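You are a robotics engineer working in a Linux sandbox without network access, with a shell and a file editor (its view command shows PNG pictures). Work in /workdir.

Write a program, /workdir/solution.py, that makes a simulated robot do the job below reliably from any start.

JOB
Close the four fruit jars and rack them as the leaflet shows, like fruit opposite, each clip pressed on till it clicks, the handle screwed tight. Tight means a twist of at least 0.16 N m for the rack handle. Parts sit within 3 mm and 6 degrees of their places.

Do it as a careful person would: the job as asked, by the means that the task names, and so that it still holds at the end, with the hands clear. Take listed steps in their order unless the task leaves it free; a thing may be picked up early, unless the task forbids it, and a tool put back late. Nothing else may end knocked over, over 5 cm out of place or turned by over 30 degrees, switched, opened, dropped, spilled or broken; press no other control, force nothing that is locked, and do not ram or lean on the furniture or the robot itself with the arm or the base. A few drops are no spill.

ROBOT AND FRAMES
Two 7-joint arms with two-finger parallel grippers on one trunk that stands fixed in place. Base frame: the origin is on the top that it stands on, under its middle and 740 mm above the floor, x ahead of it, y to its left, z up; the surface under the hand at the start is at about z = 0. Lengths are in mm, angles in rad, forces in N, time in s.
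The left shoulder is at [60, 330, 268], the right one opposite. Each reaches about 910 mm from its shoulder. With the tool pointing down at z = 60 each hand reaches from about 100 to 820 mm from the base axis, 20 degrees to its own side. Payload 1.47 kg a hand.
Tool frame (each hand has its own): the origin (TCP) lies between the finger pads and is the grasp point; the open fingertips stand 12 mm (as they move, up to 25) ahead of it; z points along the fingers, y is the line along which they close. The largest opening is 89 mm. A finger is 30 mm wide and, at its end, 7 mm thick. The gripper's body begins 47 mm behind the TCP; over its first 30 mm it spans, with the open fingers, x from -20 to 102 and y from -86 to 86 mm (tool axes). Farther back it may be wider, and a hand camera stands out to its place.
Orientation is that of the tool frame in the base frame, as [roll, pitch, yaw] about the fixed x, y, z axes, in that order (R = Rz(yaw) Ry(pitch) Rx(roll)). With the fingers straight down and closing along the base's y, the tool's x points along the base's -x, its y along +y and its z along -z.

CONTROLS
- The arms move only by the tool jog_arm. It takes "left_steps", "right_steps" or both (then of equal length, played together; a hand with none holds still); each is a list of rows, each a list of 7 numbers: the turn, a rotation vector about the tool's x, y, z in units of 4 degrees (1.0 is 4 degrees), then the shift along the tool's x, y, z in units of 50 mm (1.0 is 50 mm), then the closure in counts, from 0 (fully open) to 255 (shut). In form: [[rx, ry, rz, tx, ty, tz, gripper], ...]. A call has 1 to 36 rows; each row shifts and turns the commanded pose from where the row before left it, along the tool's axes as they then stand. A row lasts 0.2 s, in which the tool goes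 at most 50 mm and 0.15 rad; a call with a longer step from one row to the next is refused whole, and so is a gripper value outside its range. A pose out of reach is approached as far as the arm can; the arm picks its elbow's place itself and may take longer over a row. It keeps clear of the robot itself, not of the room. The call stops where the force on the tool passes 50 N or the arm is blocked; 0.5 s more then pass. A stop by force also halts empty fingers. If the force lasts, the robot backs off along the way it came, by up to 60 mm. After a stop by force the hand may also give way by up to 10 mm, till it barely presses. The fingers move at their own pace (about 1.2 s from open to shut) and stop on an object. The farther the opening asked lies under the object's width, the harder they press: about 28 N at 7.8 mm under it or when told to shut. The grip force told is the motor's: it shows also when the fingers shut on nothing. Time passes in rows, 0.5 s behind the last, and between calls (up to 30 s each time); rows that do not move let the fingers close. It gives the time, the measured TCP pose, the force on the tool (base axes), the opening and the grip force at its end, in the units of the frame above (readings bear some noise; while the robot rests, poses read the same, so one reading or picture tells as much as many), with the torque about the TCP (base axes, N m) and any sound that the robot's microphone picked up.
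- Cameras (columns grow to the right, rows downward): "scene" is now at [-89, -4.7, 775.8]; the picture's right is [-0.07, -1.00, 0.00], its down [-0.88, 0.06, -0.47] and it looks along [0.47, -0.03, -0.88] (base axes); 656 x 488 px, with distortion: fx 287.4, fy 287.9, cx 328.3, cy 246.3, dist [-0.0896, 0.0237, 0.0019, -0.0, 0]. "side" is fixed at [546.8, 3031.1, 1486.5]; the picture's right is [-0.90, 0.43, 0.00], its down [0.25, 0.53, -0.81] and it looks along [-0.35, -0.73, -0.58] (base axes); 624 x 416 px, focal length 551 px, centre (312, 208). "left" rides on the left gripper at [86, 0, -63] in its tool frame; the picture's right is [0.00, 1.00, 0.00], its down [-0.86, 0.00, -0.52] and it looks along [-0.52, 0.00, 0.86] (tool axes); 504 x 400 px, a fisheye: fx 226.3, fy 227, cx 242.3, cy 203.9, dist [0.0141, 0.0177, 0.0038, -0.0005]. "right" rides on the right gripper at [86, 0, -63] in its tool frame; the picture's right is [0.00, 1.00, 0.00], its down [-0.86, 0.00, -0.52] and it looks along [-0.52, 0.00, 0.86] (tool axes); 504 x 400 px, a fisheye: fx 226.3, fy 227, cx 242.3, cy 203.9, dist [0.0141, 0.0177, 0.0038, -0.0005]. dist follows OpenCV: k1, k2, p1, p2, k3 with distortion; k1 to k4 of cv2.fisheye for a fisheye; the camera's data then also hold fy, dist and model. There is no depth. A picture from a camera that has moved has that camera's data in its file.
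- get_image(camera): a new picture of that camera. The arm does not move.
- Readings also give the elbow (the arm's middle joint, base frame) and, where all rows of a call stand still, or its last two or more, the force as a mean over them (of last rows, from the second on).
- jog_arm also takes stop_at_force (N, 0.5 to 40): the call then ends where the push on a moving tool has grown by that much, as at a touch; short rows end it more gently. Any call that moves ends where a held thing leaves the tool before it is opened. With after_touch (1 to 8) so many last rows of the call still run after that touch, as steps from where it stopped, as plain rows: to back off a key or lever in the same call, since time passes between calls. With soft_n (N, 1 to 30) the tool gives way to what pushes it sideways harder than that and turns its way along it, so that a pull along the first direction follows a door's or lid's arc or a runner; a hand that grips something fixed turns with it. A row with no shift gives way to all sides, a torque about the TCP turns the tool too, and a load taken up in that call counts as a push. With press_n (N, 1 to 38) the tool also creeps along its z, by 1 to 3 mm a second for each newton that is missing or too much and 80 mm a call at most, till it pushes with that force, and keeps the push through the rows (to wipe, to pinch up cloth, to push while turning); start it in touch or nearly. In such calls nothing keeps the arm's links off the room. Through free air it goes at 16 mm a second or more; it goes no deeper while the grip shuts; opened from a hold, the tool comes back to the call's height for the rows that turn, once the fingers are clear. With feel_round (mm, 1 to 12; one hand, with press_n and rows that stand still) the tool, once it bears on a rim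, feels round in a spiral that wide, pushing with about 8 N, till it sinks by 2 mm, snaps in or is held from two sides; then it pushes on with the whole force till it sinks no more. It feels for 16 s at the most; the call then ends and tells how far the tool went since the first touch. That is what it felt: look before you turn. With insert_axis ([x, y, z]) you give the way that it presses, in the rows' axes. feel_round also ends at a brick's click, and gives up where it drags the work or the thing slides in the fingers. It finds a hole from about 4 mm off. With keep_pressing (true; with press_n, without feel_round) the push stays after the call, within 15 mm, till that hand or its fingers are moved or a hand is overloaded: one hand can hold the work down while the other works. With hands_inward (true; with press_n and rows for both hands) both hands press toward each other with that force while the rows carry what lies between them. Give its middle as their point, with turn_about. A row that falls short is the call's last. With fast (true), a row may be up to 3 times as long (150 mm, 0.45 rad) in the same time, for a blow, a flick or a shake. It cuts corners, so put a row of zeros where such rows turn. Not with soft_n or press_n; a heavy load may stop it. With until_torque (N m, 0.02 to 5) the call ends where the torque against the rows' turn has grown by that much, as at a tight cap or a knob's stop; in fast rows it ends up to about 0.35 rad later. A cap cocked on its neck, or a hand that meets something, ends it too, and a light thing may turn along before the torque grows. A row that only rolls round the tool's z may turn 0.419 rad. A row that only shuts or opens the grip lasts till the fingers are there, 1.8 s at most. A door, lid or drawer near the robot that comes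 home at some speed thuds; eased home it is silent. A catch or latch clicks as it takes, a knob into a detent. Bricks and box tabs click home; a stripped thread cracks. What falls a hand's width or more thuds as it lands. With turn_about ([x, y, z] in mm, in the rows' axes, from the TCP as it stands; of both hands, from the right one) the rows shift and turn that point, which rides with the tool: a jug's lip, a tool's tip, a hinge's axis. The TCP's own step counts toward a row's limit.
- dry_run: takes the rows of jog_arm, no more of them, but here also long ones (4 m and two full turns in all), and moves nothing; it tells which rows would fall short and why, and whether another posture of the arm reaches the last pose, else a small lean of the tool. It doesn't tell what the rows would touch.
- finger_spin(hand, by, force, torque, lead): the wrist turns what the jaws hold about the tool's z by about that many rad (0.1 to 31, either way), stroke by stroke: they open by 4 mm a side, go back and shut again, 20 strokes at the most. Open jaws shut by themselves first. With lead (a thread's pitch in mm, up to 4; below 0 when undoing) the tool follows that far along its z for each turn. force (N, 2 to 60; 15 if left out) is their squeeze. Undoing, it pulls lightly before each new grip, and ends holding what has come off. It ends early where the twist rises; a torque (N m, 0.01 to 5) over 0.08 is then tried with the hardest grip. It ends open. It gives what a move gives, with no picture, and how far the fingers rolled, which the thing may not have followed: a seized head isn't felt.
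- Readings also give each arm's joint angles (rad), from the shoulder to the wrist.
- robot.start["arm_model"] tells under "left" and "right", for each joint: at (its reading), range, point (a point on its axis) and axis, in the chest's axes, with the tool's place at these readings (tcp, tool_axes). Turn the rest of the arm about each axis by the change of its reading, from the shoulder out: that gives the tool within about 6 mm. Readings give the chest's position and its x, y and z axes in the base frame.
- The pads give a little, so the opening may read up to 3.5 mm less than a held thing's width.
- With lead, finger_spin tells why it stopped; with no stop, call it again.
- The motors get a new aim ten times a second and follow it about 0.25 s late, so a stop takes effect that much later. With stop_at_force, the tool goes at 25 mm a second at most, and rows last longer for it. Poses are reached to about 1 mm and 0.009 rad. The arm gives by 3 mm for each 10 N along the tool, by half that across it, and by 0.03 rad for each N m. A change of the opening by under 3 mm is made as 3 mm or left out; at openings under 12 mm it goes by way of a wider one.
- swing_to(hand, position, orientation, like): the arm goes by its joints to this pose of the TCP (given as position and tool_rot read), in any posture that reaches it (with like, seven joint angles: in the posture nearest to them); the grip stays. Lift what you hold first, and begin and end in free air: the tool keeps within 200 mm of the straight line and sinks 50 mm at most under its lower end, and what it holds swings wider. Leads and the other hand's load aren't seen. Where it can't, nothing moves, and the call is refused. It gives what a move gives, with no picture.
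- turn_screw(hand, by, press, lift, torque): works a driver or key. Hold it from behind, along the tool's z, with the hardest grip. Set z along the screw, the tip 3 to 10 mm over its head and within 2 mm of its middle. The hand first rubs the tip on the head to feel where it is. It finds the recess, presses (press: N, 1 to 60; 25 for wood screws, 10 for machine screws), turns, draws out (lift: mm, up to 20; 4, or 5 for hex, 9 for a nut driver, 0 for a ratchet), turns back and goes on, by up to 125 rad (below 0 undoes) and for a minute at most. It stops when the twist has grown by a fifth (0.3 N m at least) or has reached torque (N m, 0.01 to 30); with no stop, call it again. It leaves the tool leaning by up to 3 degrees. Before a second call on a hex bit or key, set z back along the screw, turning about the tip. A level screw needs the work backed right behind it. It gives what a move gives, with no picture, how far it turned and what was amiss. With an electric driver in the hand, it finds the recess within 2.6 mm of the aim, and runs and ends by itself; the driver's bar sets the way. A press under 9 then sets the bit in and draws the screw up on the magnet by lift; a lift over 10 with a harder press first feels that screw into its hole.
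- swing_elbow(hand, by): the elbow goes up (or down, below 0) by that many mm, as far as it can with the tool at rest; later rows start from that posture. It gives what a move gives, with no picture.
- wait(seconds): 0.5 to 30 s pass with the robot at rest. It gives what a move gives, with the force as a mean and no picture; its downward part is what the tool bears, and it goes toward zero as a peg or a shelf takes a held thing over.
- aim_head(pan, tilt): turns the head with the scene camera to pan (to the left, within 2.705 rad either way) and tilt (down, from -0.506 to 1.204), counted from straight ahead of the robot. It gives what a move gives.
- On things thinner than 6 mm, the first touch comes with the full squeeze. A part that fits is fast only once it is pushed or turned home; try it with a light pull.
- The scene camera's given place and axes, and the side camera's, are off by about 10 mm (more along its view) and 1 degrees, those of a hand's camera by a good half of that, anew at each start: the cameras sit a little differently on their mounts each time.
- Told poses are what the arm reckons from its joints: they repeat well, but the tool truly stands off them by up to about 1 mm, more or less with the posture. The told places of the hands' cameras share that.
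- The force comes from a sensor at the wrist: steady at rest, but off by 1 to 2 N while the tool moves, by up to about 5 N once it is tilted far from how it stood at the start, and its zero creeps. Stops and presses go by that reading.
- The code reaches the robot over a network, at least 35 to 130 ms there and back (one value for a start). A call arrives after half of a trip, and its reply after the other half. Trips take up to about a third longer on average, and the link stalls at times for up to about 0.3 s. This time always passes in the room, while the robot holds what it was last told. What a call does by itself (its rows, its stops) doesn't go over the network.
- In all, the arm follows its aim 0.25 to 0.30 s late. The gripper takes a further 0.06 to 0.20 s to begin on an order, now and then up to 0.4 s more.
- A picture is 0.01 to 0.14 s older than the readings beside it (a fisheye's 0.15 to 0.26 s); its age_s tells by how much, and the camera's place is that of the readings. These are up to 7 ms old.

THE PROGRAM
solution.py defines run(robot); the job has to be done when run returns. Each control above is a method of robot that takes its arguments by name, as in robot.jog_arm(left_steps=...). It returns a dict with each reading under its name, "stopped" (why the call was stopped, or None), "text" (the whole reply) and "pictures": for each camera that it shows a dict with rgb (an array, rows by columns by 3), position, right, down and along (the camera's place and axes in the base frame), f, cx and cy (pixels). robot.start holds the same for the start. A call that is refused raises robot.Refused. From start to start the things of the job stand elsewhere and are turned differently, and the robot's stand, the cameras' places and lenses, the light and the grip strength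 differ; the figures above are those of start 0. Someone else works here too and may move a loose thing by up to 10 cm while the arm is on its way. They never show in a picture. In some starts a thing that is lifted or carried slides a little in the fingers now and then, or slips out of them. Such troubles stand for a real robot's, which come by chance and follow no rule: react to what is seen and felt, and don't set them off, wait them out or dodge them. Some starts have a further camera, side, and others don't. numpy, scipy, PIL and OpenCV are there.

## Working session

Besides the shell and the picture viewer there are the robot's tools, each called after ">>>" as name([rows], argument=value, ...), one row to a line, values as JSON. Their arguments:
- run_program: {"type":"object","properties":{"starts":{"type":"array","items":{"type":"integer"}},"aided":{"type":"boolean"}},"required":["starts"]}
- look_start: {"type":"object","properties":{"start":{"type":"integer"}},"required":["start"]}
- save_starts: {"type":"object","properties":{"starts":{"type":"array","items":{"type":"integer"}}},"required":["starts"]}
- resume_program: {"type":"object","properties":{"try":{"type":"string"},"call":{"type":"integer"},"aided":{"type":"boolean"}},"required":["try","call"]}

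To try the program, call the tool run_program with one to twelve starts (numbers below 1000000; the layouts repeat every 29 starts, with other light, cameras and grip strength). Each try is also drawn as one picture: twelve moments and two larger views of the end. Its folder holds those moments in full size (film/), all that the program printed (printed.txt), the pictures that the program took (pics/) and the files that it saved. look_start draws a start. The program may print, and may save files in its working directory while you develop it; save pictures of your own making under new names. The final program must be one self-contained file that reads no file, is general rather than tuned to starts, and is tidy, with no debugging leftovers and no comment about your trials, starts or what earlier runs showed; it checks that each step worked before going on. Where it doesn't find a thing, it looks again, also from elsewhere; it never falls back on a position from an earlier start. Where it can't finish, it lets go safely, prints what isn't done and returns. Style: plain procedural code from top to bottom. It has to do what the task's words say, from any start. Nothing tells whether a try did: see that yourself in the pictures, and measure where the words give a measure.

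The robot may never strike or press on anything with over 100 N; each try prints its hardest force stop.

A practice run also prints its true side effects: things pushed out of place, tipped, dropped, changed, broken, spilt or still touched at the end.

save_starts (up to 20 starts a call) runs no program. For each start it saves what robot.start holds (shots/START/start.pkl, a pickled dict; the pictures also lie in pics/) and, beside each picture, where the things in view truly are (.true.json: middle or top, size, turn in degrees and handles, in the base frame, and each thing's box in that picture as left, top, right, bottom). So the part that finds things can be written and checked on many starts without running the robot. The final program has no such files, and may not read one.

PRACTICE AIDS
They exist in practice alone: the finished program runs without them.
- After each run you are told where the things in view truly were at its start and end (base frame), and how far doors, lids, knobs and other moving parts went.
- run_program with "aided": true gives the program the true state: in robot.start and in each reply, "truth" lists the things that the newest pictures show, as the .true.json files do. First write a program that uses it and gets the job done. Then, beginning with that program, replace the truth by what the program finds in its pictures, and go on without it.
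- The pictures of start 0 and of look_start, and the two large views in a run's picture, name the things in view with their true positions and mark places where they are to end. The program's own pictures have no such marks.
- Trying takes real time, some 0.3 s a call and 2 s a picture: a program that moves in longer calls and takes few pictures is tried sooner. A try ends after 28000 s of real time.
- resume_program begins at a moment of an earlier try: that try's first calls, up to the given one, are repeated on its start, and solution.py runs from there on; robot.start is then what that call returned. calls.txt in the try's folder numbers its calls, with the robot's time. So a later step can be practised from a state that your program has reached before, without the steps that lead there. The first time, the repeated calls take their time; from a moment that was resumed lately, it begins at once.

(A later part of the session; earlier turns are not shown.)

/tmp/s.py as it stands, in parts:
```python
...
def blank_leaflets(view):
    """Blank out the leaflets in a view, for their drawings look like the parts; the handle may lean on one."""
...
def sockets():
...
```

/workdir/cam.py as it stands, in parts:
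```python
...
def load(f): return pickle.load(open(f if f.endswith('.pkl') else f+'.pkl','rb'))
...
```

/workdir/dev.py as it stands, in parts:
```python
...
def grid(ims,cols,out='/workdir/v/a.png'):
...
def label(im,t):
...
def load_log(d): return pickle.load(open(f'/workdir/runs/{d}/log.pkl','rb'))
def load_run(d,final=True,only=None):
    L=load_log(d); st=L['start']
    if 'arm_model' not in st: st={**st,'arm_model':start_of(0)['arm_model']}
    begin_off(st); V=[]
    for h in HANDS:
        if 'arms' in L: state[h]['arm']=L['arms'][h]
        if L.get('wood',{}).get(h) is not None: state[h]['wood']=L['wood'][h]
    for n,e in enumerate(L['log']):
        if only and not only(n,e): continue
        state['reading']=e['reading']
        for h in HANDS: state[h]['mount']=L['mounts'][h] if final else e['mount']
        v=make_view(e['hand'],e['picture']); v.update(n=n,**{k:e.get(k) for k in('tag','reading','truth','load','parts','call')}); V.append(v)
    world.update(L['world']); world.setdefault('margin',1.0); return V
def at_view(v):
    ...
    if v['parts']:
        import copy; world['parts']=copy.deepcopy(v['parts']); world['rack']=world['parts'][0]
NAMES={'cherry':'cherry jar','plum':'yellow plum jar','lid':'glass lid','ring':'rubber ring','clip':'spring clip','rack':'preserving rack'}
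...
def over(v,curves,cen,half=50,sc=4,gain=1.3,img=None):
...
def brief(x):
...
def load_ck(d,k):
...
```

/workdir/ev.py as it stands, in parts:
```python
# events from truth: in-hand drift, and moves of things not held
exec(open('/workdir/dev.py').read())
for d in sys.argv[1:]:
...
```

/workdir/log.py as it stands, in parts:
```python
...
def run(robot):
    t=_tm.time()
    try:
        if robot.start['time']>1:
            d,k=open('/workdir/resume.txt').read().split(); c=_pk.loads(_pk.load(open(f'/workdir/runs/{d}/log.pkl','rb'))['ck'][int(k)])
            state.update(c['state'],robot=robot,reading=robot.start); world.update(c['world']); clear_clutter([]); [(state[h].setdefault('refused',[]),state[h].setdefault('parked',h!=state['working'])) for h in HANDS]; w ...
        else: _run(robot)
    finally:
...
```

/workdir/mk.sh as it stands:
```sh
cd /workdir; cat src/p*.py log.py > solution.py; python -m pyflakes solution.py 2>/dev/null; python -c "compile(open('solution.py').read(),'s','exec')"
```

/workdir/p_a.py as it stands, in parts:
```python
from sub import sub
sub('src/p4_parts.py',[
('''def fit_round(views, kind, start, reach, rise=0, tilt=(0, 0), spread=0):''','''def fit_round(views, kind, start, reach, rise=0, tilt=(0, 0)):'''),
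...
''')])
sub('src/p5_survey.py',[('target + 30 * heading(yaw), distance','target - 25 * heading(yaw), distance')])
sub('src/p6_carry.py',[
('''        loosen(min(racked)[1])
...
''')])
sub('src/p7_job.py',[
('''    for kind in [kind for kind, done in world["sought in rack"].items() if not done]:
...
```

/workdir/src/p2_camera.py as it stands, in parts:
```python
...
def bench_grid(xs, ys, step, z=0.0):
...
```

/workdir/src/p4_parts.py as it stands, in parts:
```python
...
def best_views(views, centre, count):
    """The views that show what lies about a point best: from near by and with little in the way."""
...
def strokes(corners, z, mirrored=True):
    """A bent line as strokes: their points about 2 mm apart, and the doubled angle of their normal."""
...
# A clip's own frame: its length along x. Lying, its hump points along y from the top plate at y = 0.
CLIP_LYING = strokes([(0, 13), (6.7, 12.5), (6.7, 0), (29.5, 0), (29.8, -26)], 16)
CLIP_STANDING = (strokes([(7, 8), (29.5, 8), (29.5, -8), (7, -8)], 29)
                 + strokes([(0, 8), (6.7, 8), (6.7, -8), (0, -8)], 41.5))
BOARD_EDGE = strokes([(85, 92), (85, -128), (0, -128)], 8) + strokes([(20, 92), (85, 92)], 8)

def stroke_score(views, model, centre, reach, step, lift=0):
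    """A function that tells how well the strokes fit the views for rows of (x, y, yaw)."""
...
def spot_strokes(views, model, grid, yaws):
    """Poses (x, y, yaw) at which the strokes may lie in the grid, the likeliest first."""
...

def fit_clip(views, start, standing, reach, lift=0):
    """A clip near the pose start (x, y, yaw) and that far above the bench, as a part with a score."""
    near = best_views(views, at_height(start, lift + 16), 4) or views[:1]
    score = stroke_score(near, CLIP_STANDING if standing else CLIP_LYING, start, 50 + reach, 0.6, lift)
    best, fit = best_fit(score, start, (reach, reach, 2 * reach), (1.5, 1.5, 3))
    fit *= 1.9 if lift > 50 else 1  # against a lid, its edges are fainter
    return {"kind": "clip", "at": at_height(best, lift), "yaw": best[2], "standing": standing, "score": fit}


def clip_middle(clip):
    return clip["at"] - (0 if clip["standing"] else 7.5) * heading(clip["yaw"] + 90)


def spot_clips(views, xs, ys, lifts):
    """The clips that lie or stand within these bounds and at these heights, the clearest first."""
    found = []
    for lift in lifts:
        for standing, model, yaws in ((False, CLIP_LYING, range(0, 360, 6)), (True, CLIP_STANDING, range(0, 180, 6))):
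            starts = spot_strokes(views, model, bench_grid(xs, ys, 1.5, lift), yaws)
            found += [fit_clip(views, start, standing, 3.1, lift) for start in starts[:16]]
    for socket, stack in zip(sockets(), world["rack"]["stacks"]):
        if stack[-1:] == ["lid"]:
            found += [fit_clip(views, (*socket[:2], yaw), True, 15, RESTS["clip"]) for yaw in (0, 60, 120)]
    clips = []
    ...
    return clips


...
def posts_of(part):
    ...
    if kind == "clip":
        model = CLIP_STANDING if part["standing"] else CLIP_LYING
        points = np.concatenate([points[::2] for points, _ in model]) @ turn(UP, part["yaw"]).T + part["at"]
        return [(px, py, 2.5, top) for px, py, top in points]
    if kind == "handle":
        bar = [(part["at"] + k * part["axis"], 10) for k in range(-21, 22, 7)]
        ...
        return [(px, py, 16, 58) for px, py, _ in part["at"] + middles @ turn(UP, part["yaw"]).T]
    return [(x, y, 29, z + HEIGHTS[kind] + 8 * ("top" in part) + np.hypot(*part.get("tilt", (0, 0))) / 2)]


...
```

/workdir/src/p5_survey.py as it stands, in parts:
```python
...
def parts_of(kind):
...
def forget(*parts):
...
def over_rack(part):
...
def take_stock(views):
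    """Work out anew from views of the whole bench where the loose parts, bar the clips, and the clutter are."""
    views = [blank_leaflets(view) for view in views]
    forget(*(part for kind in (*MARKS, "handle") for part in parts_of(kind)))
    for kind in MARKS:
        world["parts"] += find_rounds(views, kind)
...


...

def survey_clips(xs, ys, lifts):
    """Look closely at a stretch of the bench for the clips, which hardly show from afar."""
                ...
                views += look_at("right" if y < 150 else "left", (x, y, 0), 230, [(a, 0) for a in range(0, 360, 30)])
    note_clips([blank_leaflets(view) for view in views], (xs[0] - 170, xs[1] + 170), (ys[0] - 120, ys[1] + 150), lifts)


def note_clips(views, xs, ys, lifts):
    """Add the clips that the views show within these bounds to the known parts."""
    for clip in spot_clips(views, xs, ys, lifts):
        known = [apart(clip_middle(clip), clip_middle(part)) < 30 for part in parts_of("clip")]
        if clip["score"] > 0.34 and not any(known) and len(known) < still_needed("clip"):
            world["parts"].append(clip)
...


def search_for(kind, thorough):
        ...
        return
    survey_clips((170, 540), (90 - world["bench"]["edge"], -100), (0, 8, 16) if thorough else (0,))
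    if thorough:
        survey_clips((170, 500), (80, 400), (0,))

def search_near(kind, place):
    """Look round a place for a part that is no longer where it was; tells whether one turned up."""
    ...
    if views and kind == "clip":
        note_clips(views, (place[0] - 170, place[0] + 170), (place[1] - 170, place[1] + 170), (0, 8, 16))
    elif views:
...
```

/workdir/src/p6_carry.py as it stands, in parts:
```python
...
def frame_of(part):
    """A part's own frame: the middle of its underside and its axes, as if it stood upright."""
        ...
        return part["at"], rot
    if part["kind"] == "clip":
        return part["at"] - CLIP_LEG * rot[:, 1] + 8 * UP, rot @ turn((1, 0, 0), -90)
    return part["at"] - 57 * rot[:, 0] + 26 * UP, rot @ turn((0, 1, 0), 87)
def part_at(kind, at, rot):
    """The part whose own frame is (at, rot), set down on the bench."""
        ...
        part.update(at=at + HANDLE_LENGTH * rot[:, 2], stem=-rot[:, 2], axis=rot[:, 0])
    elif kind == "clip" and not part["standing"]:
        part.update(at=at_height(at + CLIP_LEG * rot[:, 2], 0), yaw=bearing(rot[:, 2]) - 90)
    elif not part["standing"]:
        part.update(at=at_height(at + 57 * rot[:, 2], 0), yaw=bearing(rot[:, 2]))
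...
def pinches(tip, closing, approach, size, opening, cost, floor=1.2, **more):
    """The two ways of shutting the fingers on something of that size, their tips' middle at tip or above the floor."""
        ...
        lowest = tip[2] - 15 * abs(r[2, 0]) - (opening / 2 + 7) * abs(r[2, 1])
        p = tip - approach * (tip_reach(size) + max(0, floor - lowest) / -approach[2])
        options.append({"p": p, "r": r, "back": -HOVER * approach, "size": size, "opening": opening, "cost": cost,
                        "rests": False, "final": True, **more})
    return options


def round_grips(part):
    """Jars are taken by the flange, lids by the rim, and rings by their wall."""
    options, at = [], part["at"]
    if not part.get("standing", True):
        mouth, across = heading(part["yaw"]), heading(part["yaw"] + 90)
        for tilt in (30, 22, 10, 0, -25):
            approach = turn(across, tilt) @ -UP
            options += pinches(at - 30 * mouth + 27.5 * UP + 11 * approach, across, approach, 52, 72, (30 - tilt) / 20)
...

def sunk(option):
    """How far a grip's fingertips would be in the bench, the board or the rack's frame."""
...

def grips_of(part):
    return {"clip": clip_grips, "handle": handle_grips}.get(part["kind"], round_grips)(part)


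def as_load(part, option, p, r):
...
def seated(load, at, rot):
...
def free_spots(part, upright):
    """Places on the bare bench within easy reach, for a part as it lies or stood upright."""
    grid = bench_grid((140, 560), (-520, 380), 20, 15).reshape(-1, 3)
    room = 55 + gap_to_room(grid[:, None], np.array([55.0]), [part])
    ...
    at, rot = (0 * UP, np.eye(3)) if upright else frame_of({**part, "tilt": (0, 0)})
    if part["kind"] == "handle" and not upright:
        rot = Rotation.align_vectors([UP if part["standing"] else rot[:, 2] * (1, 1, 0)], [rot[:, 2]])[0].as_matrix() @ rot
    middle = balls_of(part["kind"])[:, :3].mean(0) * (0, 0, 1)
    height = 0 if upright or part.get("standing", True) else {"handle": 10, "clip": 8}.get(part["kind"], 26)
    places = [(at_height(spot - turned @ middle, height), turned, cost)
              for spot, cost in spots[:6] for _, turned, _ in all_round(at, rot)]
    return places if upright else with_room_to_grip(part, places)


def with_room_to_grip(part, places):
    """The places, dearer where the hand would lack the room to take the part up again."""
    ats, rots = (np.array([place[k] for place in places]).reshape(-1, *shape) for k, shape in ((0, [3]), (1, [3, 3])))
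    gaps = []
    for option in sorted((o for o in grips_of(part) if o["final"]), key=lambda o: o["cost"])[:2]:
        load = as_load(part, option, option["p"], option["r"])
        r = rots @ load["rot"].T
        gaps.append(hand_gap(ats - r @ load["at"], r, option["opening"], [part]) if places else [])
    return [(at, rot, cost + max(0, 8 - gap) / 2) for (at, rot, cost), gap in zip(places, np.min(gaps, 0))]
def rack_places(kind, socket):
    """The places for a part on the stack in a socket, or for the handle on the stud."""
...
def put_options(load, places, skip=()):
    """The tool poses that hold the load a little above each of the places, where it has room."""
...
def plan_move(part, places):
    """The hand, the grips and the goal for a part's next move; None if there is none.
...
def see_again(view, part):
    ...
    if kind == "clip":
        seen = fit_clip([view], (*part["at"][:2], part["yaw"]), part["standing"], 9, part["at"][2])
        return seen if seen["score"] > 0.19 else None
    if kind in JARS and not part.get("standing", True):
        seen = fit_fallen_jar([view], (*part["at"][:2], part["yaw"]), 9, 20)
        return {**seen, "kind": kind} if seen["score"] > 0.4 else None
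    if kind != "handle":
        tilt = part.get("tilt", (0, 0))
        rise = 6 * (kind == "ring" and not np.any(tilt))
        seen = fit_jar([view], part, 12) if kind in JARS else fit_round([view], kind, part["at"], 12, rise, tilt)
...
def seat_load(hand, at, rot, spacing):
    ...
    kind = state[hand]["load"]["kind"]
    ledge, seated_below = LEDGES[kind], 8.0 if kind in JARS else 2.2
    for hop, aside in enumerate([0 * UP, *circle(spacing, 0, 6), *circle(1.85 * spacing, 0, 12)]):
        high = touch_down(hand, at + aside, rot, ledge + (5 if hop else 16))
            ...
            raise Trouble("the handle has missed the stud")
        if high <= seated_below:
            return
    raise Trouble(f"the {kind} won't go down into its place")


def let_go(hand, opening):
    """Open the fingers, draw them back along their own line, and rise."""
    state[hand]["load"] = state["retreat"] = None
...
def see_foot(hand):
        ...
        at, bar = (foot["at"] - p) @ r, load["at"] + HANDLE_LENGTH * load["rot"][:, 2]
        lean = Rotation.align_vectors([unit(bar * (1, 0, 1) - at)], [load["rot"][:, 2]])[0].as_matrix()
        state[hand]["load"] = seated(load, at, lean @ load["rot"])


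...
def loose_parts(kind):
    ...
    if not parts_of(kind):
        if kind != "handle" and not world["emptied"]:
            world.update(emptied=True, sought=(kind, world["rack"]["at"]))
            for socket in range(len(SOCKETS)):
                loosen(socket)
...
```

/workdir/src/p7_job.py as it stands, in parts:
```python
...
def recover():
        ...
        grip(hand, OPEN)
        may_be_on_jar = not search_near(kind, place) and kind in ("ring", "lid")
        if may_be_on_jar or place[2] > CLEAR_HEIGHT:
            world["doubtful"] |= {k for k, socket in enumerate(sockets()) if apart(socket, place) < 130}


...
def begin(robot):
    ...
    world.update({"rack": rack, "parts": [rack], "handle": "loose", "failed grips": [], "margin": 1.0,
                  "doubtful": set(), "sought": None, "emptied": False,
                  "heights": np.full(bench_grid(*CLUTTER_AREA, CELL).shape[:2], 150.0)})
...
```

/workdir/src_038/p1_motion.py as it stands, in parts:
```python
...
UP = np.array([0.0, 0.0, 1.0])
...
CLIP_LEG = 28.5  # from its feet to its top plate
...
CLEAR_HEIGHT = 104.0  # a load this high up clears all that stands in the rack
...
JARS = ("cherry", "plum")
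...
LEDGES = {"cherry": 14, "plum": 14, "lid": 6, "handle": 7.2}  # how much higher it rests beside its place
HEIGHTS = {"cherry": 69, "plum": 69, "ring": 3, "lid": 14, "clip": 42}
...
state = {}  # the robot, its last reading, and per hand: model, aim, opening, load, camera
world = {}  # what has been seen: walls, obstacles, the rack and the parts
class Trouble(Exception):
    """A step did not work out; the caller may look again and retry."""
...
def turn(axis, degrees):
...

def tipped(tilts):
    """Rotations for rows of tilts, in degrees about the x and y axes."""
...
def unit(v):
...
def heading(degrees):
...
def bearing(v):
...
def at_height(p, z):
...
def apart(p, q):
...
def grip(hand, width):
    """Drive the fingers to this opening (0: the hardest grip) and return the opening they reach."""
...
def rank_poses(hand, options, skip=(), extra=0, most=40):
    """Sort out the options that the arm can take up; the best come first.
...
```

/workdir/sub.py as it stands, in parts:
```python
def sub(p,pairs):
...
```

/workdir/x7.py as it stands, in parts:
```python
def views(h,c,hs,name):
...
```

```bash
cd /workdir && cp -r src src_041 && cat > pa1.py <<'EOF'
from sub import sub
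sub('src/p4_parts.py',[
('''CLIP_LYING = strokes([(0, 13), (6.7, 12.5), (6.7, 0), (29.5, 0), (29.8, -26)], 16)
CLIP_STANDING = (strokes([(7, 8), (29.5, 8), (29.5, -8), (7, -8)], 29)
                 + strokes([(0, 8), (6.7, 8), (6.7, -8), (0, -8)], 41.5))
''','''CLIP_EDGES = {"lying": strokes([(0, 13), (6.7, 12.5), (6.7, 0), (29.5, 0), (29.8, -26)], 16),
              "standing": (strokes([(7, 8), (29.5, 8), (29.5, -8), (7, -8)], 29)
                           + strokes([(0, 8), (6.7, 8), (6.7, -8), (0, -8)], CLIP_HEIGHT)),
              "upturned": (strokes([(0, 8), (6.7, 8), (6.7, -8), (0, -8)], 13) + strokes([(7, 8), (29.5, 8)], 13)
                           + strokes([(7, -8), (29.5, -8)], 13) + strokes([(32, 8), (32, -8)], CLIP_HEIGHT))}
'''),
('''def fit_clip(views, start, standing, reach, lift=0):
    """A clip near the pose start (x, y, yaw) and that far above the bench, as a part with a score."""
    near = best_views(views, at_height(start, lift + 16), 4) or views[:1]
    score = stroke_score(near, CLIP_STANDING if standing else CLIP_LYING, start, 50 + reach, 0.6, lift)
''','''def fit_clip(views, start, way, reach, lift=0):
    """A clip that rests that way near the pose start (x, y, yaw) and that far up, as a part with a score."""
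    near = best_views(views, at_height(start, lift + 16), 4) or views[:1]
    score = stroke_score(near, CLIP_EDGES[way], start, 50 + reach, 0.6, lift)
'''),
('''    return {"kind": "clip", "at": at_height(best, lift), "yaw": best[2], "standing": standing, "score": fit}
''','''    return {"kind": "clip", "at": at_height(best, lift), "yaw": best[2], "way": way, "standing": way == "standing",
            "score": fit}
'''),
('''    return clip["at"] - (0 if clip["standing"] else 7.5) * heading(clip["yaw"] + 90)
''','''    return clip["at"] - 7.5 * (clip["way"] == "lying") * heading(clip["yaw"] + 90)
'''),
('''def spot_clips(views, xs, ys, lifts):
    """The clips that lie or stand within these bounds and at these heights, the clearest first."""
    found = []
    for lift in lifts:
        for standing, model, yaws in ((False, CLIP_LYING, range(0, 360, 6)), (True, CLIP_STANDING, range(0, 180, 6))):
            starts = spot_strokes(views, model, bench_grid(xs, ys, 1.5, lift), yaws)
            found += [fit_clip(views, start, standing, 3.1, lift) for start in starts[:16]]
''','''def spot_clips(views, xs, ys, fallen):
    """The clips within these bounds, the clearest first; fallen ones may be upturned or on top of something."""
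    found = []
    for lift in (0, 8, 16) if fallen else (0,):
        for way in CLIP_EDGES if fallen else ("lying", "standing"):
            yaws = range(0, 360 if way == "lying" else 180, 6)
            starts = spot_strokes(views, CLIP_EDGES[way], bench_grid(xs, ys, 1.5, lift), yaws)
            found += [fit_clip(views, start, way, 3.1, lift) for start in starts[:16]]
'''),
('''(*socket[:2], yaw), True, 15,''','''(*socket[:2], yaw), "standing", 15,'''),
('''        model = CLIP_STANDING if part["standing"] else CLIP_LYING
        points = np.concatenate([points[::2] for points, _ in model]) @ turn(UP, part["yaw"]).T + part["at"]
        return [(px, py, 2.5, top) for px, py, top in points]
''','''        points = np.concatenate([points[::2] for points, _ in CLIP_EDGES[part["way"]]])
        return [(px, py, 2.5, top) for px, py, top in points @ turn(UP, part["yaw"]).T + part["at"]]
'''),
])
sub('src/p5_survey.py',[
('def survey_clips(xs, ys, lifts):','def survey_clips(xs, ys, fallen):'),
('''    note_clips([blank_leaflets(view) for view in views], (xs[0] - 170, xs[1] + 170), (ys[0] - 120, ys[1] + 150), lifts)
''','''    views = [blank_leaflets(view) for view in views]
    note_clips(views, (xs[0] - 170, xs[1] + 170), (ys[0] - 120, ys[1] + 150), fallen)
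'''),
('def note_clips(views, xs, ys, lifts):','def note_clips(views, xs, ys, fallen):'),
('spot_clips(views, xs, ys, lifts):','spot_clips(views, xs, ys, fallen):'),
('-100), (0, 8, 16) if thorough else (0,))','-100), thorough)'),
('(80, 400), (0,))','(80, 400), True)'),
('place[1] + 170), (0, 8, 16))','place[1] + 170), True)'),
])
EOF
python pa1.py; grep -n "CLIP_LEG" src/p1_motion.py; sed -n 1,48p src/p1_motion.py
```

```text
28:CLIP_LEG = 28.5  # from its feet to its top plate
"""Close four fruit jars and rack them: jars, rings, lids, clips, then the handle.

Lengths are in mm and forces in N. A pose is a pair (position, rotation matrix).
"""
import cv2
import numpy as np
from scipy import ndimage
from scipy.optimize import least_squares
from scipy.spatial.transform import Rotation

HANDS = ("left", "right")
UP = np.array([0.0, 0.0, 1.0])
DOWN = np.diag([-1.0, 1.0, -1.0])
OPEN = 88.8
CAMERA_AT = np.array([86.0, 0.0, -63.0])
SIGHT_LINE = np.array([-0.342, 0.0, 0.9397])  # from the camera, clear of the fingers
LENS_EDGE = 0.47  # cosine of the widest angle at which a hand's camera is of use
MAST = np.array([(20 - 0.15 * z, 0, z, 55) for z in range(10, 850, 70)], float)
BASES = np.array([(60, y, z, 68) for y in (-330, 330) for z in range(10, 200, 45)], float)
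TRUNK = np.r_[MAST, BASES]
WALL_GAP = 18.0  # the wall stands at least this far off the bench's edge
STAND_DEPTH = 195.0  # from the leaflets' feet to the bench's back edge
LEAFLET_LEAN, LEAFLET_TOP = np.radians(20), 325.0
FIXED_POSTS = np.array([(60, 330, 66, 12), (60, 330, 52, 190), (60, -330, 66, 12), (60, -330, 52, 190),
                        (0, 0, 60, 200)], float)
CLUTTER_AREA, CELL = ((-60, 760), (-850, 750)), 6.0
HANDLE_LENGTH = 134.6  # from its foot to the middle of its bar
CLIP_LEG = 28.5  # from its feet to its top plate
HOVER = 85.0  # how far above its work a hand stops to look
CLEAR_HEIGHT = 104.0  # a load this high up clears all that stands in the rack
WITHDRAW = 40.0  # how far open fingers draw back from a part, along their own line

SOCKETS = np.array([(44, 44, 8), (-44, 44, 8), (-44, -44, 8), (44, -44, 8)], float)
HOLES = np.array([s + (x, y, 0) for s in SOCKETS for x, y in ((0, 0), (14, 0), (0, 14), (-14, 0), (0, -14))])
JARS = ("cherry", "plum")
LAYERS = (JARS * 2, ("ring",) * 4, ("lid",) * 4, ("clip",) * 4)  # what goes onto the four sockets, in this order
SEATS = {"cherry": 8, "plum": 8, "ring": 68.5, "lid": 71, "clip": 58}  # the height of a racked part's underside
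RESTS = {**SEATS, "ring": 77, "clip": 59.4, "handle": 21.8}  # where that is when the part first bears on something
LEDGES = {"cherry": 14, "plum": 14, "lid": 6, "handle": 7.2}  # how much higher it rests beside its place
HEIGHTS = {"cherry": 69, "plum": 69, "ring": 3, "lid": 14, "clip": 42}
STUD_TOP = 28.6

state = {}  # the robot, its last reading, and per hand: model, aim, opening, load, camera
world = {}  # what has been seen: walls, obstacles, the rack and the parts


class Trouble(Exception):
    """A step did not work out; the caller may look again and retry."""
```

```bash
cd /workdir && cat > pa2.py <<'EOF'
from sub import sub
sub('src/p1_motion.py',[
('''CLIP_LEG = 28.5  # from its feet to its top plate
''','''CLIP_LEG, CLIP_HEIGHT = 28.5, 41.5  # from its feet to its top plate, and to the top of its hump
'''),])
sub('src/p6_carry.py',[
('''    if part["kind"] == "clip":
        return part["at"] - CLIP_LEG''','''    if part.get("way") == "upturned":
        return part["at"] + CLIP_HEIGHT * UP, rot @ turn((1, 0, 0), 180)
    if part["kind"] == "clip":
        return part["at"] - CLIP_LEG'''),
('''    elif kind == "clip" and not part["standing"]:
        part.update(at=at_height(at + CLIP_LEG * rot[:, 2], 0), yaw=bearing(rot[:, 2]) - 90)
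''','''    elif kind == "clip" and abs(rot[2, 2]) > 0.7:
        part["way"] = "standing" if part["standing"] else "upturned"
    elif kind == "clip":
        part.update(at=at_height(at + CLIP_LEG * rot[:, 2], 0), yaw=bearing(rot[:, 2]) - 90, way="lying")
'''),
('''max(0, floor - lowest) / -approach[2])''','''max(0, floor - lowest) / max(-approach[2], 0.1))'''),
('''        return options
    for tilt in (30, 22, 40, 15, 0, -15, -30, -40):
''','''        return options
    if clip["way"] == "upturned":
        for tilt in (60, 68, 50, 30, 22):
            for side in (-1, 1):
                approach = turn(along, side * tilt) @ -UP
                tip = at + 27.5 * UP + (6.8 - 15 * np.cos(np.radians(tilt))) * unit(approach * (1, 1, 0))
                options += pinches(tip, along, approach, 64.4, 76, abs(tilt - 60) / 25, final=False)
        return options
    for tilt in (30, 22, 40, 15, 0, -15, -30, -40):
'''),
('''    """Places on the bare bench within easy reach, for a part as it lies or stood upright."""
''','''    """Places on the bare bench within easy reach for a part, stood upright or as it is; an upturned clip lies down."""
    if part.get("way") == "upturned":
        part = {**part, "way": "lying"}
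'''),
('''    if part["kind"] == "handle" and not upright:
        rot = Rotation.align_vectors([UP if part["standing"] else rot[:, 2] * (1, 1, 0)], [rot[:, 2]])[0].as_matrix() @ rot
''','''    if part["kind"] == "handle" and not upright:
        rot = swung_onto(rot[:, 2], UP if part["standing"] else rot[:, 2] * (1, 1, 0)) @ rot
'''),
('''        lean = Rotation.align_vectors([unit(bar * (1, 0, 1) - at)], [load["rot"][:, 2]])[0].as_matrix()
        state[hand]["load"] = seated(load, at, lean @ load["rot"])
''','''        state[hand]["load"] = seated(load, at, swung_onto(load["rot"][:, 2], bar * (1, 0, 1) - at) @ load["rot"])
'''),
('''    return places if upright else with_room_to_grip(part, places)
''','''    return with_room_to_grip(part, places) if places and not upright else places
'''),
('''    ats, rots = (np.array([place[k] for place in places]).reshape(-1, *shape) for k, shape in ((0, [3]), (1, [3, 3])))
    gaps = []
    for option in sorted((o for o in grips_of(part) if o["final"]), key=lambda o: o["cost"])[:2]:
''','''    ats, rots = (np.array([place[k] for place in places]) for k in (0, 1))
    gaps = [np.full(len(places), np.inf)]
    for option in sorted(grips_of(part), key=lambda option: (not option["final"], option["cost"]))[:2]:
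'''),
('''option["opening"], [part]) if places else [])''','''option["opening"], [part]))'''),
('''part["yaw"]), part["standing"], 9,''','''part["yaw"]), part["way"], 9,'''),
('''        if kind != "handle" and not world["emptied"]:
            world.update(emptied=True, sought=(kind, world["rack"]["at"]))
''','''        if world["hidden"] == kind:
            world.update(hidden=None, sought=(kind, world["rack"]["at"]))
'''),
])
sub('src/p1_motion.py',[
('''def tipped(tilts):''','''def swung_onto(a, b):
    """The smallest rotation that turns the direction a into b."""
    return Rotation.align_vectors([unit(b)], [unit(a)])[0].as_matrix()


def tipped(tilts):'''),])
sub('src/p7_job.py',[
('''        may_be_on_jar = not search_near(kind, place) and kind in ("ring", "lid")
        if may_be_on_jar or place[2] > CLEAR_HEIGHT:
            world["doubtful"] |= {k for k, socket in enumerate(sockets()) if apart(socket, place) < 130}
''','''        below = {k for k, socket in enumerate(sockets()) if apart(socket, place) < 130}
        unseen = not search_near(kind, place)
        if place[2] > CLEAR_HEIGHT or (unseen and kind in ("ring", "lid")):
            world["doubtful"] |= below
        if unseen and kind != "handle" and over_rack({"at": place}):
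            world["hidden"] = kind
'''),
('''"sought": None, "emptied": False,''','''"sought": None, "hidden": None,'''),
])
EOF
python pa2.py; sed -i "s/world.setdefault('emptied',False)/world.setdefault('hidden',None)/" log.py dev.py
python - <<'EOF'
import re
s=open('/workdir/dev.py').read()
s=s.replace("import copy; world['parts']=copy.deepcopy(v['parts']); world['rack']=world['parts'][0]","import copy; world['parts']=copy.deepcopy(v['parts']); world['rack']=world['parts'][0]; fixup()")
s=s.replace("world.update(L['world']); world.setdefault('margin',1.0); return V","world.update(L['world']); world.setdefault('margin',1.0); fixup(); return V")
s=s.replace("world.update(c['world'])\n","world.update(c['world']); fixup()\n")
s+='''
def fixup():
    for p in world['parts']:
        if p['kind']=='clip': p.setdefault('way','standing' if p['standing'] else 'lying')
        if p['kind']=='handle' and 'axis' not in p: p['axis']=unit(np.cross(UP,p['stem'])) if not p['standing'] else heading(p.get('yaw',0))
'''
open('/workdir/dev.py','w').write(s)
EOF
cat > t74.py <<'EOF'
exec(open('dev.py').read())
from multiprocessing import Pool
def one(c):
    d,n,at=c
    V=load_run(d,True,lambda k,e:n-3<=k<n and 'search_near' in e['tag'])
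    if not V: return f'{d} none'
    at_view(V[-1]); known=[p['at'] for p in parts_of('clip')]
    T=[t for v in V for t in v['truth'] if t['name']=='spring clip' and t['centre'][2]<70 and all(apart(t['centre'],k)>25 for k in known)]
    V=[blank_leaflets(v) for v in V]; t0=time.process_time()
    cl=spot_clips(V,(at[0]-170,at[0]+170),(at[1]-170,at[1]+170),True)
    cl=[c for c in cl if all(apart(clip_middle(c),k)>30 for k in known)]
    s=f"{d[:12]} {n} truth {[(t['centre'],t['yaw'],t['tilt']) for t in T[:1]]} {time.process_time()-t0:.0f}s\n    "+' '.join(brief({k:c[k] for k in('at','yaw','way','score')}) for c in cl[:2])
    if T:
        s+='\n      at truth: '+' '.join(f"{w}:{brief(max(fit_clip(V,(*T[0]['centre'][:2],T[0]['yaw']+q),w,4)['score'] for q in (0,90)))}" for w in CLIP_EDGES)
    return s
with Pool(4) as p:
    for s in p.map(one,pickle.load(open('v/cases.pkl','rb'))): print(s)
EOF
nproc; time python t74.py
```

```text
2
040_start105 85 truth [] 9s
    {[279.7 -114.7 0.00] yaw=42.2 way=upturned score=0.34} {[284.7 -176.4 8.0] yaw=90.0 way=upturned score=0.29}
041_start109 77 truth [] 9s
    {[432.1 -208.7 0.00] yaw=111.2 way=upturned score=0.32} {[338.9 -328.3 16.0] yaw=13.8 way=standing score=0.25}
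041_start109 81 truth [([491.0, -472.0, 21.0], -9.0, 180)] 9s
    {[490.9 -471.5 0.00] yaw=171.7 way=upturned score=0.36} {[381.2 -375.0 0.00] yaw=286.5 way=lying score=0.24}
      at truth: lying:0.10 standing:0.13 upturned:0.36
041_start111 100 truth [] 9s
    {[283.6 9.6 0.00] yaw=35.0 way=upturned score=0.32} {[257.2 -9.7 0.00] yaw=37.3 way=upturned score=0.16}
041_start112 101 truth [] 9s
    {[392.6 76.7 0.00] yaw=2.1 way=upturned score=0.44} {[337.7 204.7 16.0] yaw=90.3 way=lying score=0.26}
041_start114 100 truth [([459.0, -177.0, 21.0], 47.0, 180)] 9s
    {[458.8 -176.6 0.00] yaw=47.3 way=upturned score=0.33} {[409.3 -131.6 59.4] yaw=118.4 way=standing score=0.32}
      at truth: lying:0.14 standing:0.19 upturned:0.33
041_start114 104 truth [] 9s
    {[153.0 -151.7 0.00] yaw=65.1 way=upturned score=0.34} {[280.3 -254.2 16.0] yaw=90.7 way=lying score=0.26}
041_start115 87 truth [([523.0, -363.0, 21.0], 125.0, 180)] 9s
    {[521.7 -362.7 0.00] yaw=124.2 way=upturned score=0.43} {[439.9 -353.6 0.00] yaw=177.5 way=lying score=0.17}
      at truth: lying:0.05 standing:0.21 upturned:0.43
041_start117 76 truth [([92.0, -28.0, 8.0], 165.0, 90)] 10s
    {[89.8 -34.4 0.00] yaw=168.5 way=lying score=0.33} {[218.9 -204.3 8.0] yaw=279.6 way=lying score=0.20}
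      at truth: lying:0.28 standing:0.11 upturned:0.09
041_start118 112 truth [([352.0, 78.0, 8.0], -98.0, 90)] 9s
    {[365.0 62.8 16.0] yaw=261.7 way=lying score=0.17} {[454.5 -284.5 16.0] yaw=188.3 way=lying score=0.17}
      at truth: lying:0.24 standing:0.07 upturned:0.02
041_start126 36 truth [([510.0, -286.0, 21.0], -6.0, 180)] 8s
    {[511.7 -284.8 0.00] yaw=174.3 way=upturned score=0.38} {[387.3 -431.0 16.0] yaw=0.00 way=upturned score=0.21}
      at truth: lying:0.14 standing:0.15 upturned:0.38
041_start126 95 truth [([262.0, -74.0, 21.0], -107.0, 180)] 10s
    {[262.5 -73.0 0.00] yaw=72.7 way=upturned score=0.32} {[329.3 -253.0 59.4] yaw=106.7 way=standing score=0.22}
      at truth: lying:0.07 standing:0.10 upturned:0.32
real	0m59.734s
user	1m53.905s
sys	0m2.673s
```

```bash
cd /workdir && cat > pa3.py <<'EOF'
from sub import sub
sub('src/p4_parts.py',[
('''    fit *= 1.9 if lift > 50 else 1  # against a lid, its edges are fainter
''','''    fit *= 1.9 if lift > 50 else 1.15 if way == "upturned" else 1  # on a lid or seen from inside, it is fainter
'''),])
sub('src/p5_survey.py',[
('''        if clip["score"] > 0.34 and not any(known)''','''        if clip["score"] > 0.32 and not any(known)'''),])
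EOF
python pa3.py
grep -n "RETRY\|INJECT\|^== \|inspect\|press_home" runs/041_start116/trace.txt | cut -c1-110 | awk 'NR>18' | uniq -f2 | head -60
```

```text
95:684 RETRY the ring has slipped out of the fingers
103:== ck11 729.0 advance [2, 2, 2, 1]
111:== ck12 761.1 advance [2, 2, 2, 2]
123:== ck13 828.9 advance [3, 2, 2, 2]
130:== ck14 860.3 advance [3, 3, 2, 2]
138:== ck15 893.4 advance [3, 3, 3, 2]
142:914 RETRY the lid has slipped out of the fingers
147:961 v88 inspect (0 [cherry ring lid]) [0.5s]
148:== ck16 960.9 advance [3, 3, 3, 2]
151:986 v89 inspect (1 [plum ring lid]) [0.5s]
152:== ck17 986.5 advance [3, 3, 3, 2]
155:1014 v90 inspect (3 [plum ring]) [0.4s]
156:== ck18 1014.1 advance [3, 3, 3, 2]
183:1150 RETRY the lid won't go down into its place
189:1197 v93 inspect (3 [plum ring]) [0.8s]
190:== ck19 1197.2 advance [3, 3, 3, 2]
218:1330 RETRY the lid won't go down into its place
224:1379 v96 inspect (3 [plum ring]) [0.7s]
225:== ck20 1378.6 advance [3, 3, 3, 2]
252:1514 RETRY the lid won't go down into its place
258:1561 v99 inspect (3 [plum ring]) [0.5s]
259:== ck21 1561.3 advance [3, 3, 3, 2]
286:1700 RETRY the lid won't go down into its place
293:1748 v102 inspect (3 [plum ring]) [1.0s]
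294:== ck22 1748.1 advance [3, 3, 3, 2]
322:1883 RETRY the lid won't go down into its place
329:1931 v105 inspect (3 [plum ring]) [0.9s]
330:== ck23 1930.8 advance [3, 3, 3, 2]
359:2065 RETRY the lid won't go down into its place
366:2112 v108 inspect (3 [plum ring]) [1.1s]
367:== ck24 2111.8 advance [3, 3, 3, 2]
396:2247 RETRY the lid won't go down into its place
403:2294 v111 inspect (3 [plum ring]) [1.0s]
404:== ck25 2293.9 advance [3, 3, 3, 2]
432:2427 RETRY the lid won't go down into its place
438:2474 v114 inspect (3 [plum ring]) [0.8s]
439:== ck26 2473.8 advance [3, 3, 3, 2]
468:2607 RETRY the lid won't go down into its place
474:2659 v117 inspect (3 [plum ring]) [0.8s]
475:== ck27 2658.9 advance [3, 3, 3, 2]
503:2796 RETRY the lid won't go down into its place
510:2844 v120 inspect (3 [plum ring]) [0.8s]
511:== ck28 2844.1 advance [3, 3, 3, 2]
539:2980 RETRY the lid won't go down into its place
546:3029 v123 inspect (3 [plum ring]) [0.8s]
547:== ck29 3028.7 advance [3, 3, 3, 2]
575:3168 RETRY the lid won't go down into its place
582:3214 v126 inspect (3 [plum ring]) [0.8s]
583:== ck30 3213.7 advance [3, 3, 3, 2]
611:3341 RETRY the lid won't go down into its place
618:3390 v129 inspect (3 [plum ring]) [0.8s]
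619:== ck31 3389.6 advance [3, 3, 3, 2]
648:3524 RETRY the lid won't go down into its place
655:3571 v132 inspect (3 [plum ring]) [0.7s]
656:== ck32 3570.8 advance [3, 3, 3, 2]
684:3708 RETRY the lid won't go down into its place
691:3756 v135 inspect (3 [plum ring]) [0.9s]
692:== ck33 3756.3 advance [3, 3, 3, 2]
719:3888 RETRY the lid won't go down into its place
726:3938 v138 inspect (3 [plum ring]) [0.9s]
```

```bash
cd /workdir && sed -n '138,147p;156,183p' runs/041_start116/trace.txt | cut -c1-170 | grep -v "touch_down" ; sed -n '160,183p' runs/041_start116/trace.txt | grep touch_down | awk '{print $(NF-1)}' | tr '\n' ' '; cat > t75.py <<'EOF'
exec(open('dev.py').read())
L=load_log('041_start116')
last=None
for c in L['calls']:
    t=c['reading'].get('time')
    if t and 900<t<1200 and c['truth']:
        s=[(x['centre'],x['tilt']) for x in c['truth'] if x['name']=='glass lid' and abs(x['centre'][2]-78)>0.6]
        if s!=last and (not s or not last or abs(s[0][0][2]-last[0][0][2])>12 or s[0][1]!=last[0][1]): print(t,c['tag'][-30:],s); last=s
V=load_run('041_start116',True,lambda n,e:83<=n<=91)
ims=[]
for v in V:
    T=[x for x in v['truth'] if x['name']=='glass lid' and abs(x['centre'][2]-78)>0.6]
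    print(v['n'],v['tag'][-40:],[(x['centre'],x['tilt']) for x in T])
    if T and v['n'] in (84,85,86,90,91): ims.append(label(over(v,[],T[0]['centre'],half=55,sc=2.6,gain=1.1),v['n']))
grid(ims,3)
EOF
python t75.py
```

```text
== ck15 893.4 advance [3, 3, 3, 2]
893 v83 plan_pick (lid True (right {size: 56.8 opening: 76 cost: 1.13} tilt 0)) [0.6s]
899 v84 see_again ({lid [368.9 116.1 0.0] tilt: [0.0 0.0] s0.83} -> {lid [368.2 116.5 0.0] tilt: [0.0 0.0] s0.75}) [0.0s]
912 v84 pick ({lid size: 56.8 opening: 76 [-0.7 -0.0 24.0]} 57.3) [0.2s]
914 RETRY the lid has slipped out of the fingers
   ~ 920.5 right [0.77, 0.06, 0.0, 2.16, -0.17, 0.81, 0.88] [0.88, 0.05, -0.11, 2.16, -0.16, 0.8, 0.87]
932 v87 search_near ([434.1 -0.9 126.6] [{lid [338.5 60.7 0.0] tilt: [0.0 0.0] s0.74}]) [3.1s]
961 v88 lies_on_jar (lid np.True_ [-0.0 -0.5 0.0]) [0.0s]
961 v88 lies_on_jar (ring False [0.0 1.0 0.0]) [0.0s]
961 v88 inspect (0 [cherry ring lid]) [0.5s]
== ck18 1014.1 advance [3, 3, 3, 2]
1014 v90 plan_pick (lid True (right {size: 56.8 opening: 76 cost: 1.13} tilt 0)) [0.5s]
   ~ 1017.2 right [0.75, 0.08, -0.05, 2.12, 0.01, 0.95, -1.84] [0.59, 0.08, 0.12, 2.12, -0.01, 0.95, -1.83]
1018 v91 see_again ({lid [338.5 60.7 0.0] tilt: [0.0 0.0] s0.74} -> {lid [338.2 59.7 0.0] tilt: [0.0 0.0] s0.75}) [0.0s]
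1031 v91 pick ({lid size: 56.8 opening: 76 [-0.5 1.0 22.9]} 56.9) [0.2s]
   ~ 1034.2 right [0.48, -0.02, 0.0, 2.21, 0.0, 0.95, -2.01] [0.59, -0.02, -0.11, 2.21, 0.0, 0.95, -2.0]
1034 v92 see_rack (True {rack [415.2 -74.9 0.0] yaw: -2.64}) [0.2s]
1150 RETRY the lid won't go down into its place
6.2) 6.07) 6.2) 6.2) 6.2) 6.2) 5.8) 6.0) 6.2) 6.2) 6.2) 6.1) 6.2) 6.2) 6.0) 6.0) 5.9) 6.1) 6.0) 6.0) 900.6 /add_top/fetch/pick/pick/glide [([368.0, 116.0, 7.0], 0)]
911.8 op/fetch/pick/pick/shift/glide [([368.0, 116.0, 92.0], 0)]
915.6 recover/grip [([338.0, 60.0, 7.0], 180)]
1030.8 op/fetch/pick/pick/shift/glide [([337.0, 59.0, 92.0], 180)]
1032.4 ry_to/carry_to/hover_at/travel [([430.0, -28.0, 200.0], 176)]
1034.2 ry_to/carry_to/hover_at/travel [([457.0, -121.0, 163.0], 180)]
1036.6 top/seat_load/touch_down/glide [([456.0, -121.0, 111.0], 180)]
1042.2 ad/touch_down/feel/shift/glide [([456.0, -121.0, 84.0], 180)]
1084.6 top/seat_load/touch_down/glide [([458.0, -122.0, 89.0], 179)]
1091.2 top/seat_load/touch_down/glide [([458.0, -120.0, 89.0], 180)]
1108.7 top/seat_load/touch_down/glide [([455.0, -118.0, 89.0], 179)]
1114.5 top/seat_load/touch_down/glide [([453.0, -120.0, 89.0], 180)]
1152.4 recover/glide [([458.0, -123.0, 164.0], 180)]
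1153.9 ry_to/carry_to/hover_at/travel [([395.0, -11.0, 129.0], 180)]
1155.8 ry_to/carry_to/hover_at/travel [([301.0, 79.0, 92.0], 180)]
1160.5 t_down/touch_down/settle/glide [([300.0, 79.0, 31.0], 180)]
1164.8 wn/touch_down/feel/shift/glide [([300.0, 79.0, 7.0], 180)]
83 add_top/fetch/pick/pick/aim_at/take_view [([368.0, 116.0, 7.0], 0)]
84 search_near/look_round/look_at/take_view [([338.0, 60.0, 7.0], 180)]
85 search_near/look_round/look_at/take_view [([338.0, 60.0, 7.0], 180)]
86 search_near/look_round/look_at/take_view [([338.0, 60.0, 7.0], 180)]
87 traced/inspect/take_view [([338.0, 60.0, 7.0], 180)]
88 traced/inspect/take_view [([338.0, 60.0, 7.0], 180)]
89 traced/inspect/take_view [([338.0, 60.0, 7.0], 180)]
90 add_top/fetch/pick/pick/aim_at/take_view [([338.0, 60.0, 7.0], 180)]
91 traced/add_top/bring_to_rack/take_view [([456.0, -121.0, 163.0], 180)]
```

```bash
cd /workdir && echo "{'clip2':(0.7,3)}" > inject.txt && sh mk.sh && python names.py solution.py; cat sm.sh
```

```text
unused local skip in gap_to_room
unused local skip in rank_poses
unused local extra in rank_poses
unused local total in rank_poses
unused local key in genexpr
unused local tip in finger_cover
unused local y in finger_cover
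unused local s in finger_cover
unused local score in best_fit
unused local points in find_leaflets
unused local labels in find_leaflets
unused local image_of in mosaic
unused local grid in mosaic
unused local holes in misfit
unused local edge in rim_score
unused local blur in rim_score
unused local sign in rim_score
unused local centre in best_views
unused local middle in lies_on_jar
unused local radius in arches
unused local span in arches
unused local z in strokes
unused local side in strokes
unused local views in stroke_score
unused local lift in stroke_score
unused local views in spot_strokes
unused local socket in spot_clips
unused local yaw in fit_board
unused local score in fit_board
unused local yaw in fit_stem
unused local spread in fit_stem
unused local score in fit_stem
unused local to_bench in fit_stem
unused local slope in fit_stem
unused local axis in genexpr
unused local normals in solids_of
unused local place in hand_near
unused local yaw in about
unused local cost in about
unused local hand in look_round
unused local target in look_round
unused local distance in look_round
unused local kind in parts_of
unused local parts in forget
unused local tops in find_rounds
unused local rot in round_grips
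unused local at in all_round
unused local rot in all_round
unused local cost in all_round
unused local at in free_spots
unused local middle in free_spots
unused local height in free_spots
unused local k in genexpr
unused local key in genexpr
unused local q in lambda
unused local q in lambda
unused local at in centre_on_jar
unused local views in inspect
unused local a in lambda
unused local a in lambda
unused local o in lambda
unused local o in lambda
unused local o in lambda
unused local o in lambda
unused local a in lambda
unused local o in lambda
unused local a in lambda
unused local o in lambda
unused local o in lambda
undefined finish in run
unused globals []
long 265 121
long 904 122
long 910 122
long 932 123
long 2438 212
long 2442 170
long 2443 140
long 2449 162
long 2450 192
long 2453 291
long 2454 191
long 2456 144
long 2458 153
long 2469 148
long 2473 130
long 2494 132
long 2507 275
long 2508 135
long 2520 136
long 2521 424
long 2525 287
#!/bin/sh
# summary of a batch: sh sm.sh 036
for d in runs/$1_*; do echo "## ${d#runs/} $(grep -E '^== ' $d/trace.txt | tail -1 | cut -d' ' -f3)s $(grep '^real' $d/trace.txt) $(grep -h 'Not done' $d/printed.txt | head -1)"; grep -E 'RETRY|INJECT|^   !|Error' $d/trace.txt | grep -v ' snap' | sed 's/traced\///; s/; the commanded.*//' | cut -c1-${2:-130} | awk '{k=$0; sub(/^[0-9]+/,"",k); if(k!=p) print; p=k}' | head -${3:-8}; done
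```

View /workdir/v/a.png

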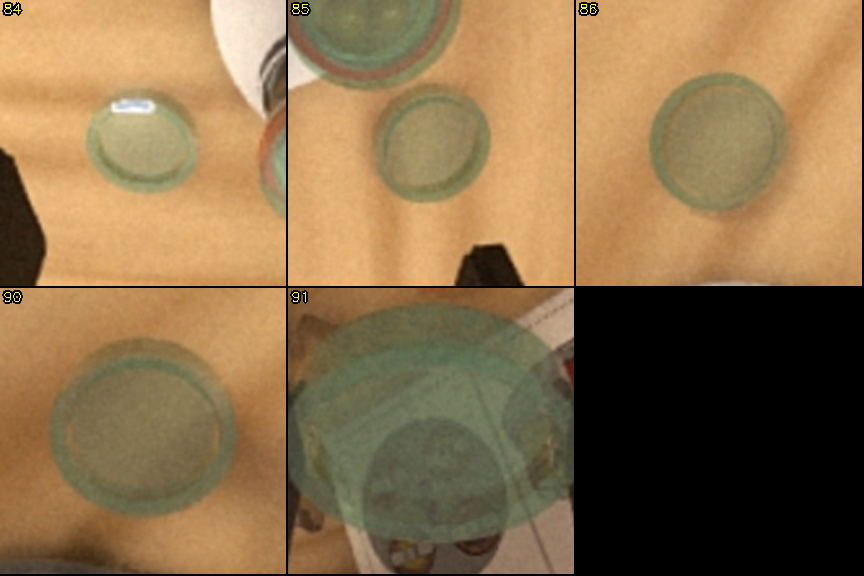

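```bash
cd /workdir && cat > pa4.py <<'EOF'
from sub import sub
import re
sub('src/p1_motion.py',[
('''CLIP_LEG, CLIP_HEIGHT = 28.5, 41.5  # from its feet to its top plate, and to the top of its hump
''',''),
('''"lid": 14, "clip": 42}
''','''"lid": 14, "clip": 41.5}
ON_SIDE = {"clip": (28.5, 8), "lid": (7, 28.5)}  # lying: from its underside to its place, and its axis's height
'''),])
s=open('src/p4_parts.py').read().replace('CLIP_HEIGHT','HEIGHTS["clip"]'); open('src/p4_parts.py','w').write(s)
sub('src/p4_parts.py',[
('''    if not part.get("standing", True):
        middles''','''    if kind in JARS and not part.get("standing", True):
        middles'''),
('''    return [(x, y, 29, z + HEIGHTS[kind] + 8 * ("top" in part) + np.hypot(*part.get("tilt", (0, 0))) / 2)]
''','''    height = 57 if part.get("way") == "lying" else HEIGHTS[kind] + np.hypot(*part.get("tilt", (0, 0))) / 2
    return [(x, y, 29, z + height + 8 * ("top" in part))]
'''),])
sub('src/p6_carry.py',[
('''        return part["at"] + CLIP_HEIGHT * UP, rot @ turn((1, 0, 0), 180)
    if part["kind"] == "clip":
        return part["at"] - CLIP_LEG * rot[:, 1] + 8 * UP, rot @ turn((1, 0, 0), -90)
''','''        return part["at"] + HEIGHTS[part["kind"]] * UP, rot @ turn((1, 0, 0), 180)
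    if part["kind"] in ON_SIDE:
        back, height = ON_SIDE[part["kind"]]
        return part["at"] - back * rot[:, 1] + height * UP, rot @ turn((1, 0, 0), -90)
'''),
('''    elif kind == "clip" and abs(rot[2, 2]) > 0.7:''','''    elif kind in ON_SIDE and abs(rot[2, 2]) > 0.7:'''),
('''    elif kind == "clip":
        part.update(at=at_height(at + CLIP_LEG * rot[:, 2], 0),''','''    elif kind in ON_SIDE:
        part.update(at=at_height(at + ON_SIDE[kind][0] * rot[:, 2], 0),'''),
('''def sunk(option):''','''def turning_grips(lid):
    """A lid that is upside down is stood on its rim and then laid flat, a quarter turn at a grip."""
    at, rot = frame_of(lid) if lid["way"] == "lying" else (lid["at"], turn(UP, lid["yaw"]))
    options = []
    for tilt in (-68, -60, -30, -22, 22, 30, 60, 68):
        tip = at + rot @ (0, 9 * np.sign(tilt), 2 + 15 * abs(np.sin(np.radians(tilt))))
        options += pinches(tip, rot[:, 0], rot @ turn((1, 0, 0), tilt) @ -UP, 56.8, 76, abs(abs(tilt) - 45) / 15,
                           final=lid["way"] == "lying")
    return options


def sunk(option):'''),
('''def grips_of(part):
''','''def grips_of(part):
    if part["kind"] == "lid" and not part.get("standing", True):
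        return turning_grips(part)
'''),
('''stood upright or as it is; an upturned clip lies down."""''','''stood upright or as it is; an upturned one lies down."""'''),
('''{"handle": 10, "clip": 8}.get(part["kind"], 26)''','''{"handle": 10, "clip": 8, "lid": 28.5}.get(part["kind"], 26)'''),
('''    if kind != "handle":
        tilt = part.get("tilt", (0, 0))
''','''    if part.get("way") == "lying":
        return part
    if kind != "handle":
        tilt = part.get("tilt", (0, 0))
'''),
('''    ledge, seated_below = LEDGES[kind], 8.0 if kind in JARS else 2.2
''','''    ledge, seated_below, highs = LEDGES[kind], 8.0 if kind in JARS else 2.2, []
'''),
('''        if high <= seated_below:
            return
''','''        if high <= seated_below:
            return
        highs.append(high)
    if kind == "lid" and np.allclose(highs, ledge, atol=1):
        state[hand]["load"]["extras"].update(way="upturned", standing=False)
        raise Trouble("the lid is upside down")
'''),
])
EOF
python pa4.py; cat > t76.py <<'EOF'
exec(open('dev.py').read())
L=load_ck('041_start116',18)
lid=parts_of('lid')[0]
for spot in ((300,79,0),(340,-300,0),(480,100,0)):
  out=[]
  for yaw in range(0,180,30):
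    lid.update(at=np.array(spot,float),way='upturned',standing=False,yaw=yaw)
    t0=time.process_time(); pl=plan_move(lid,rack_places('lid',3))
    if not pl: out.append(f'{yaw}:none'); continue
    h,g,goal=pl; o=g[0]; state[h]['load']=o['load']
    puts=rank_poses(h,put_options(o['load'],goal,[lid]),[lid]); state[h]['load']=None
    at,rot,_=goal[puts[0]['place']]; p2=part_at('lid',at,rot); forget(lid); world['parts'].append(p2)
    pl2=plan_move(p2,rack_places('lid',3)); forget(p2); world['parts'].append(lid)
    tl=lambda r:round(np.degrees(np.arccos(-r[2,2]))*np.sign(r[2,0]))
    out.append(f"{yaw}:{h[0]}{tl(o['r'])}>{tl(puts[0]['r'])} c{o['cost']:.0f} {p2['way']} "+(f"{pl2[0][0]}{tl(pl2[1][0]['r'])} c{pl2[1][0]['cost']:.0f} {'up' if pl2[2][0][1][2,2]>.9 else 'shift'}" if pl2 else 'NONE'))
  print(spot,' | '.join(out))
EOF
python t76.py
```

```text
(300, 79, 0) 0:r-30>60 c44 lying r-22 c4 up | 30:r-30>60 c44 lying r-22 c4 up | 60:r-30>60 c44 lying r-22 c4 up | 90:r-30>60 c44 lying r-22 c4 up | 120:none | 150:r60>-30 c48 lying l-30 c3 up
(340, -300, 0) 0:none | 30:none | 60:none | 90:none | 120:none | 150:none
(480, 100, 0) 0:r-22>68 c45 lying r-30 c4 up | 30:r-30>60 c44 lying r-22 c4 up | 60:r60>-30 c44 lying l-30 c4 up | 90:r60>-30 c44 lying l-30 c4 up | 120:r-22>68 c44 lying l-30 c4 up | 150:r-22>68 c48 lying r-30 c4 up
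```

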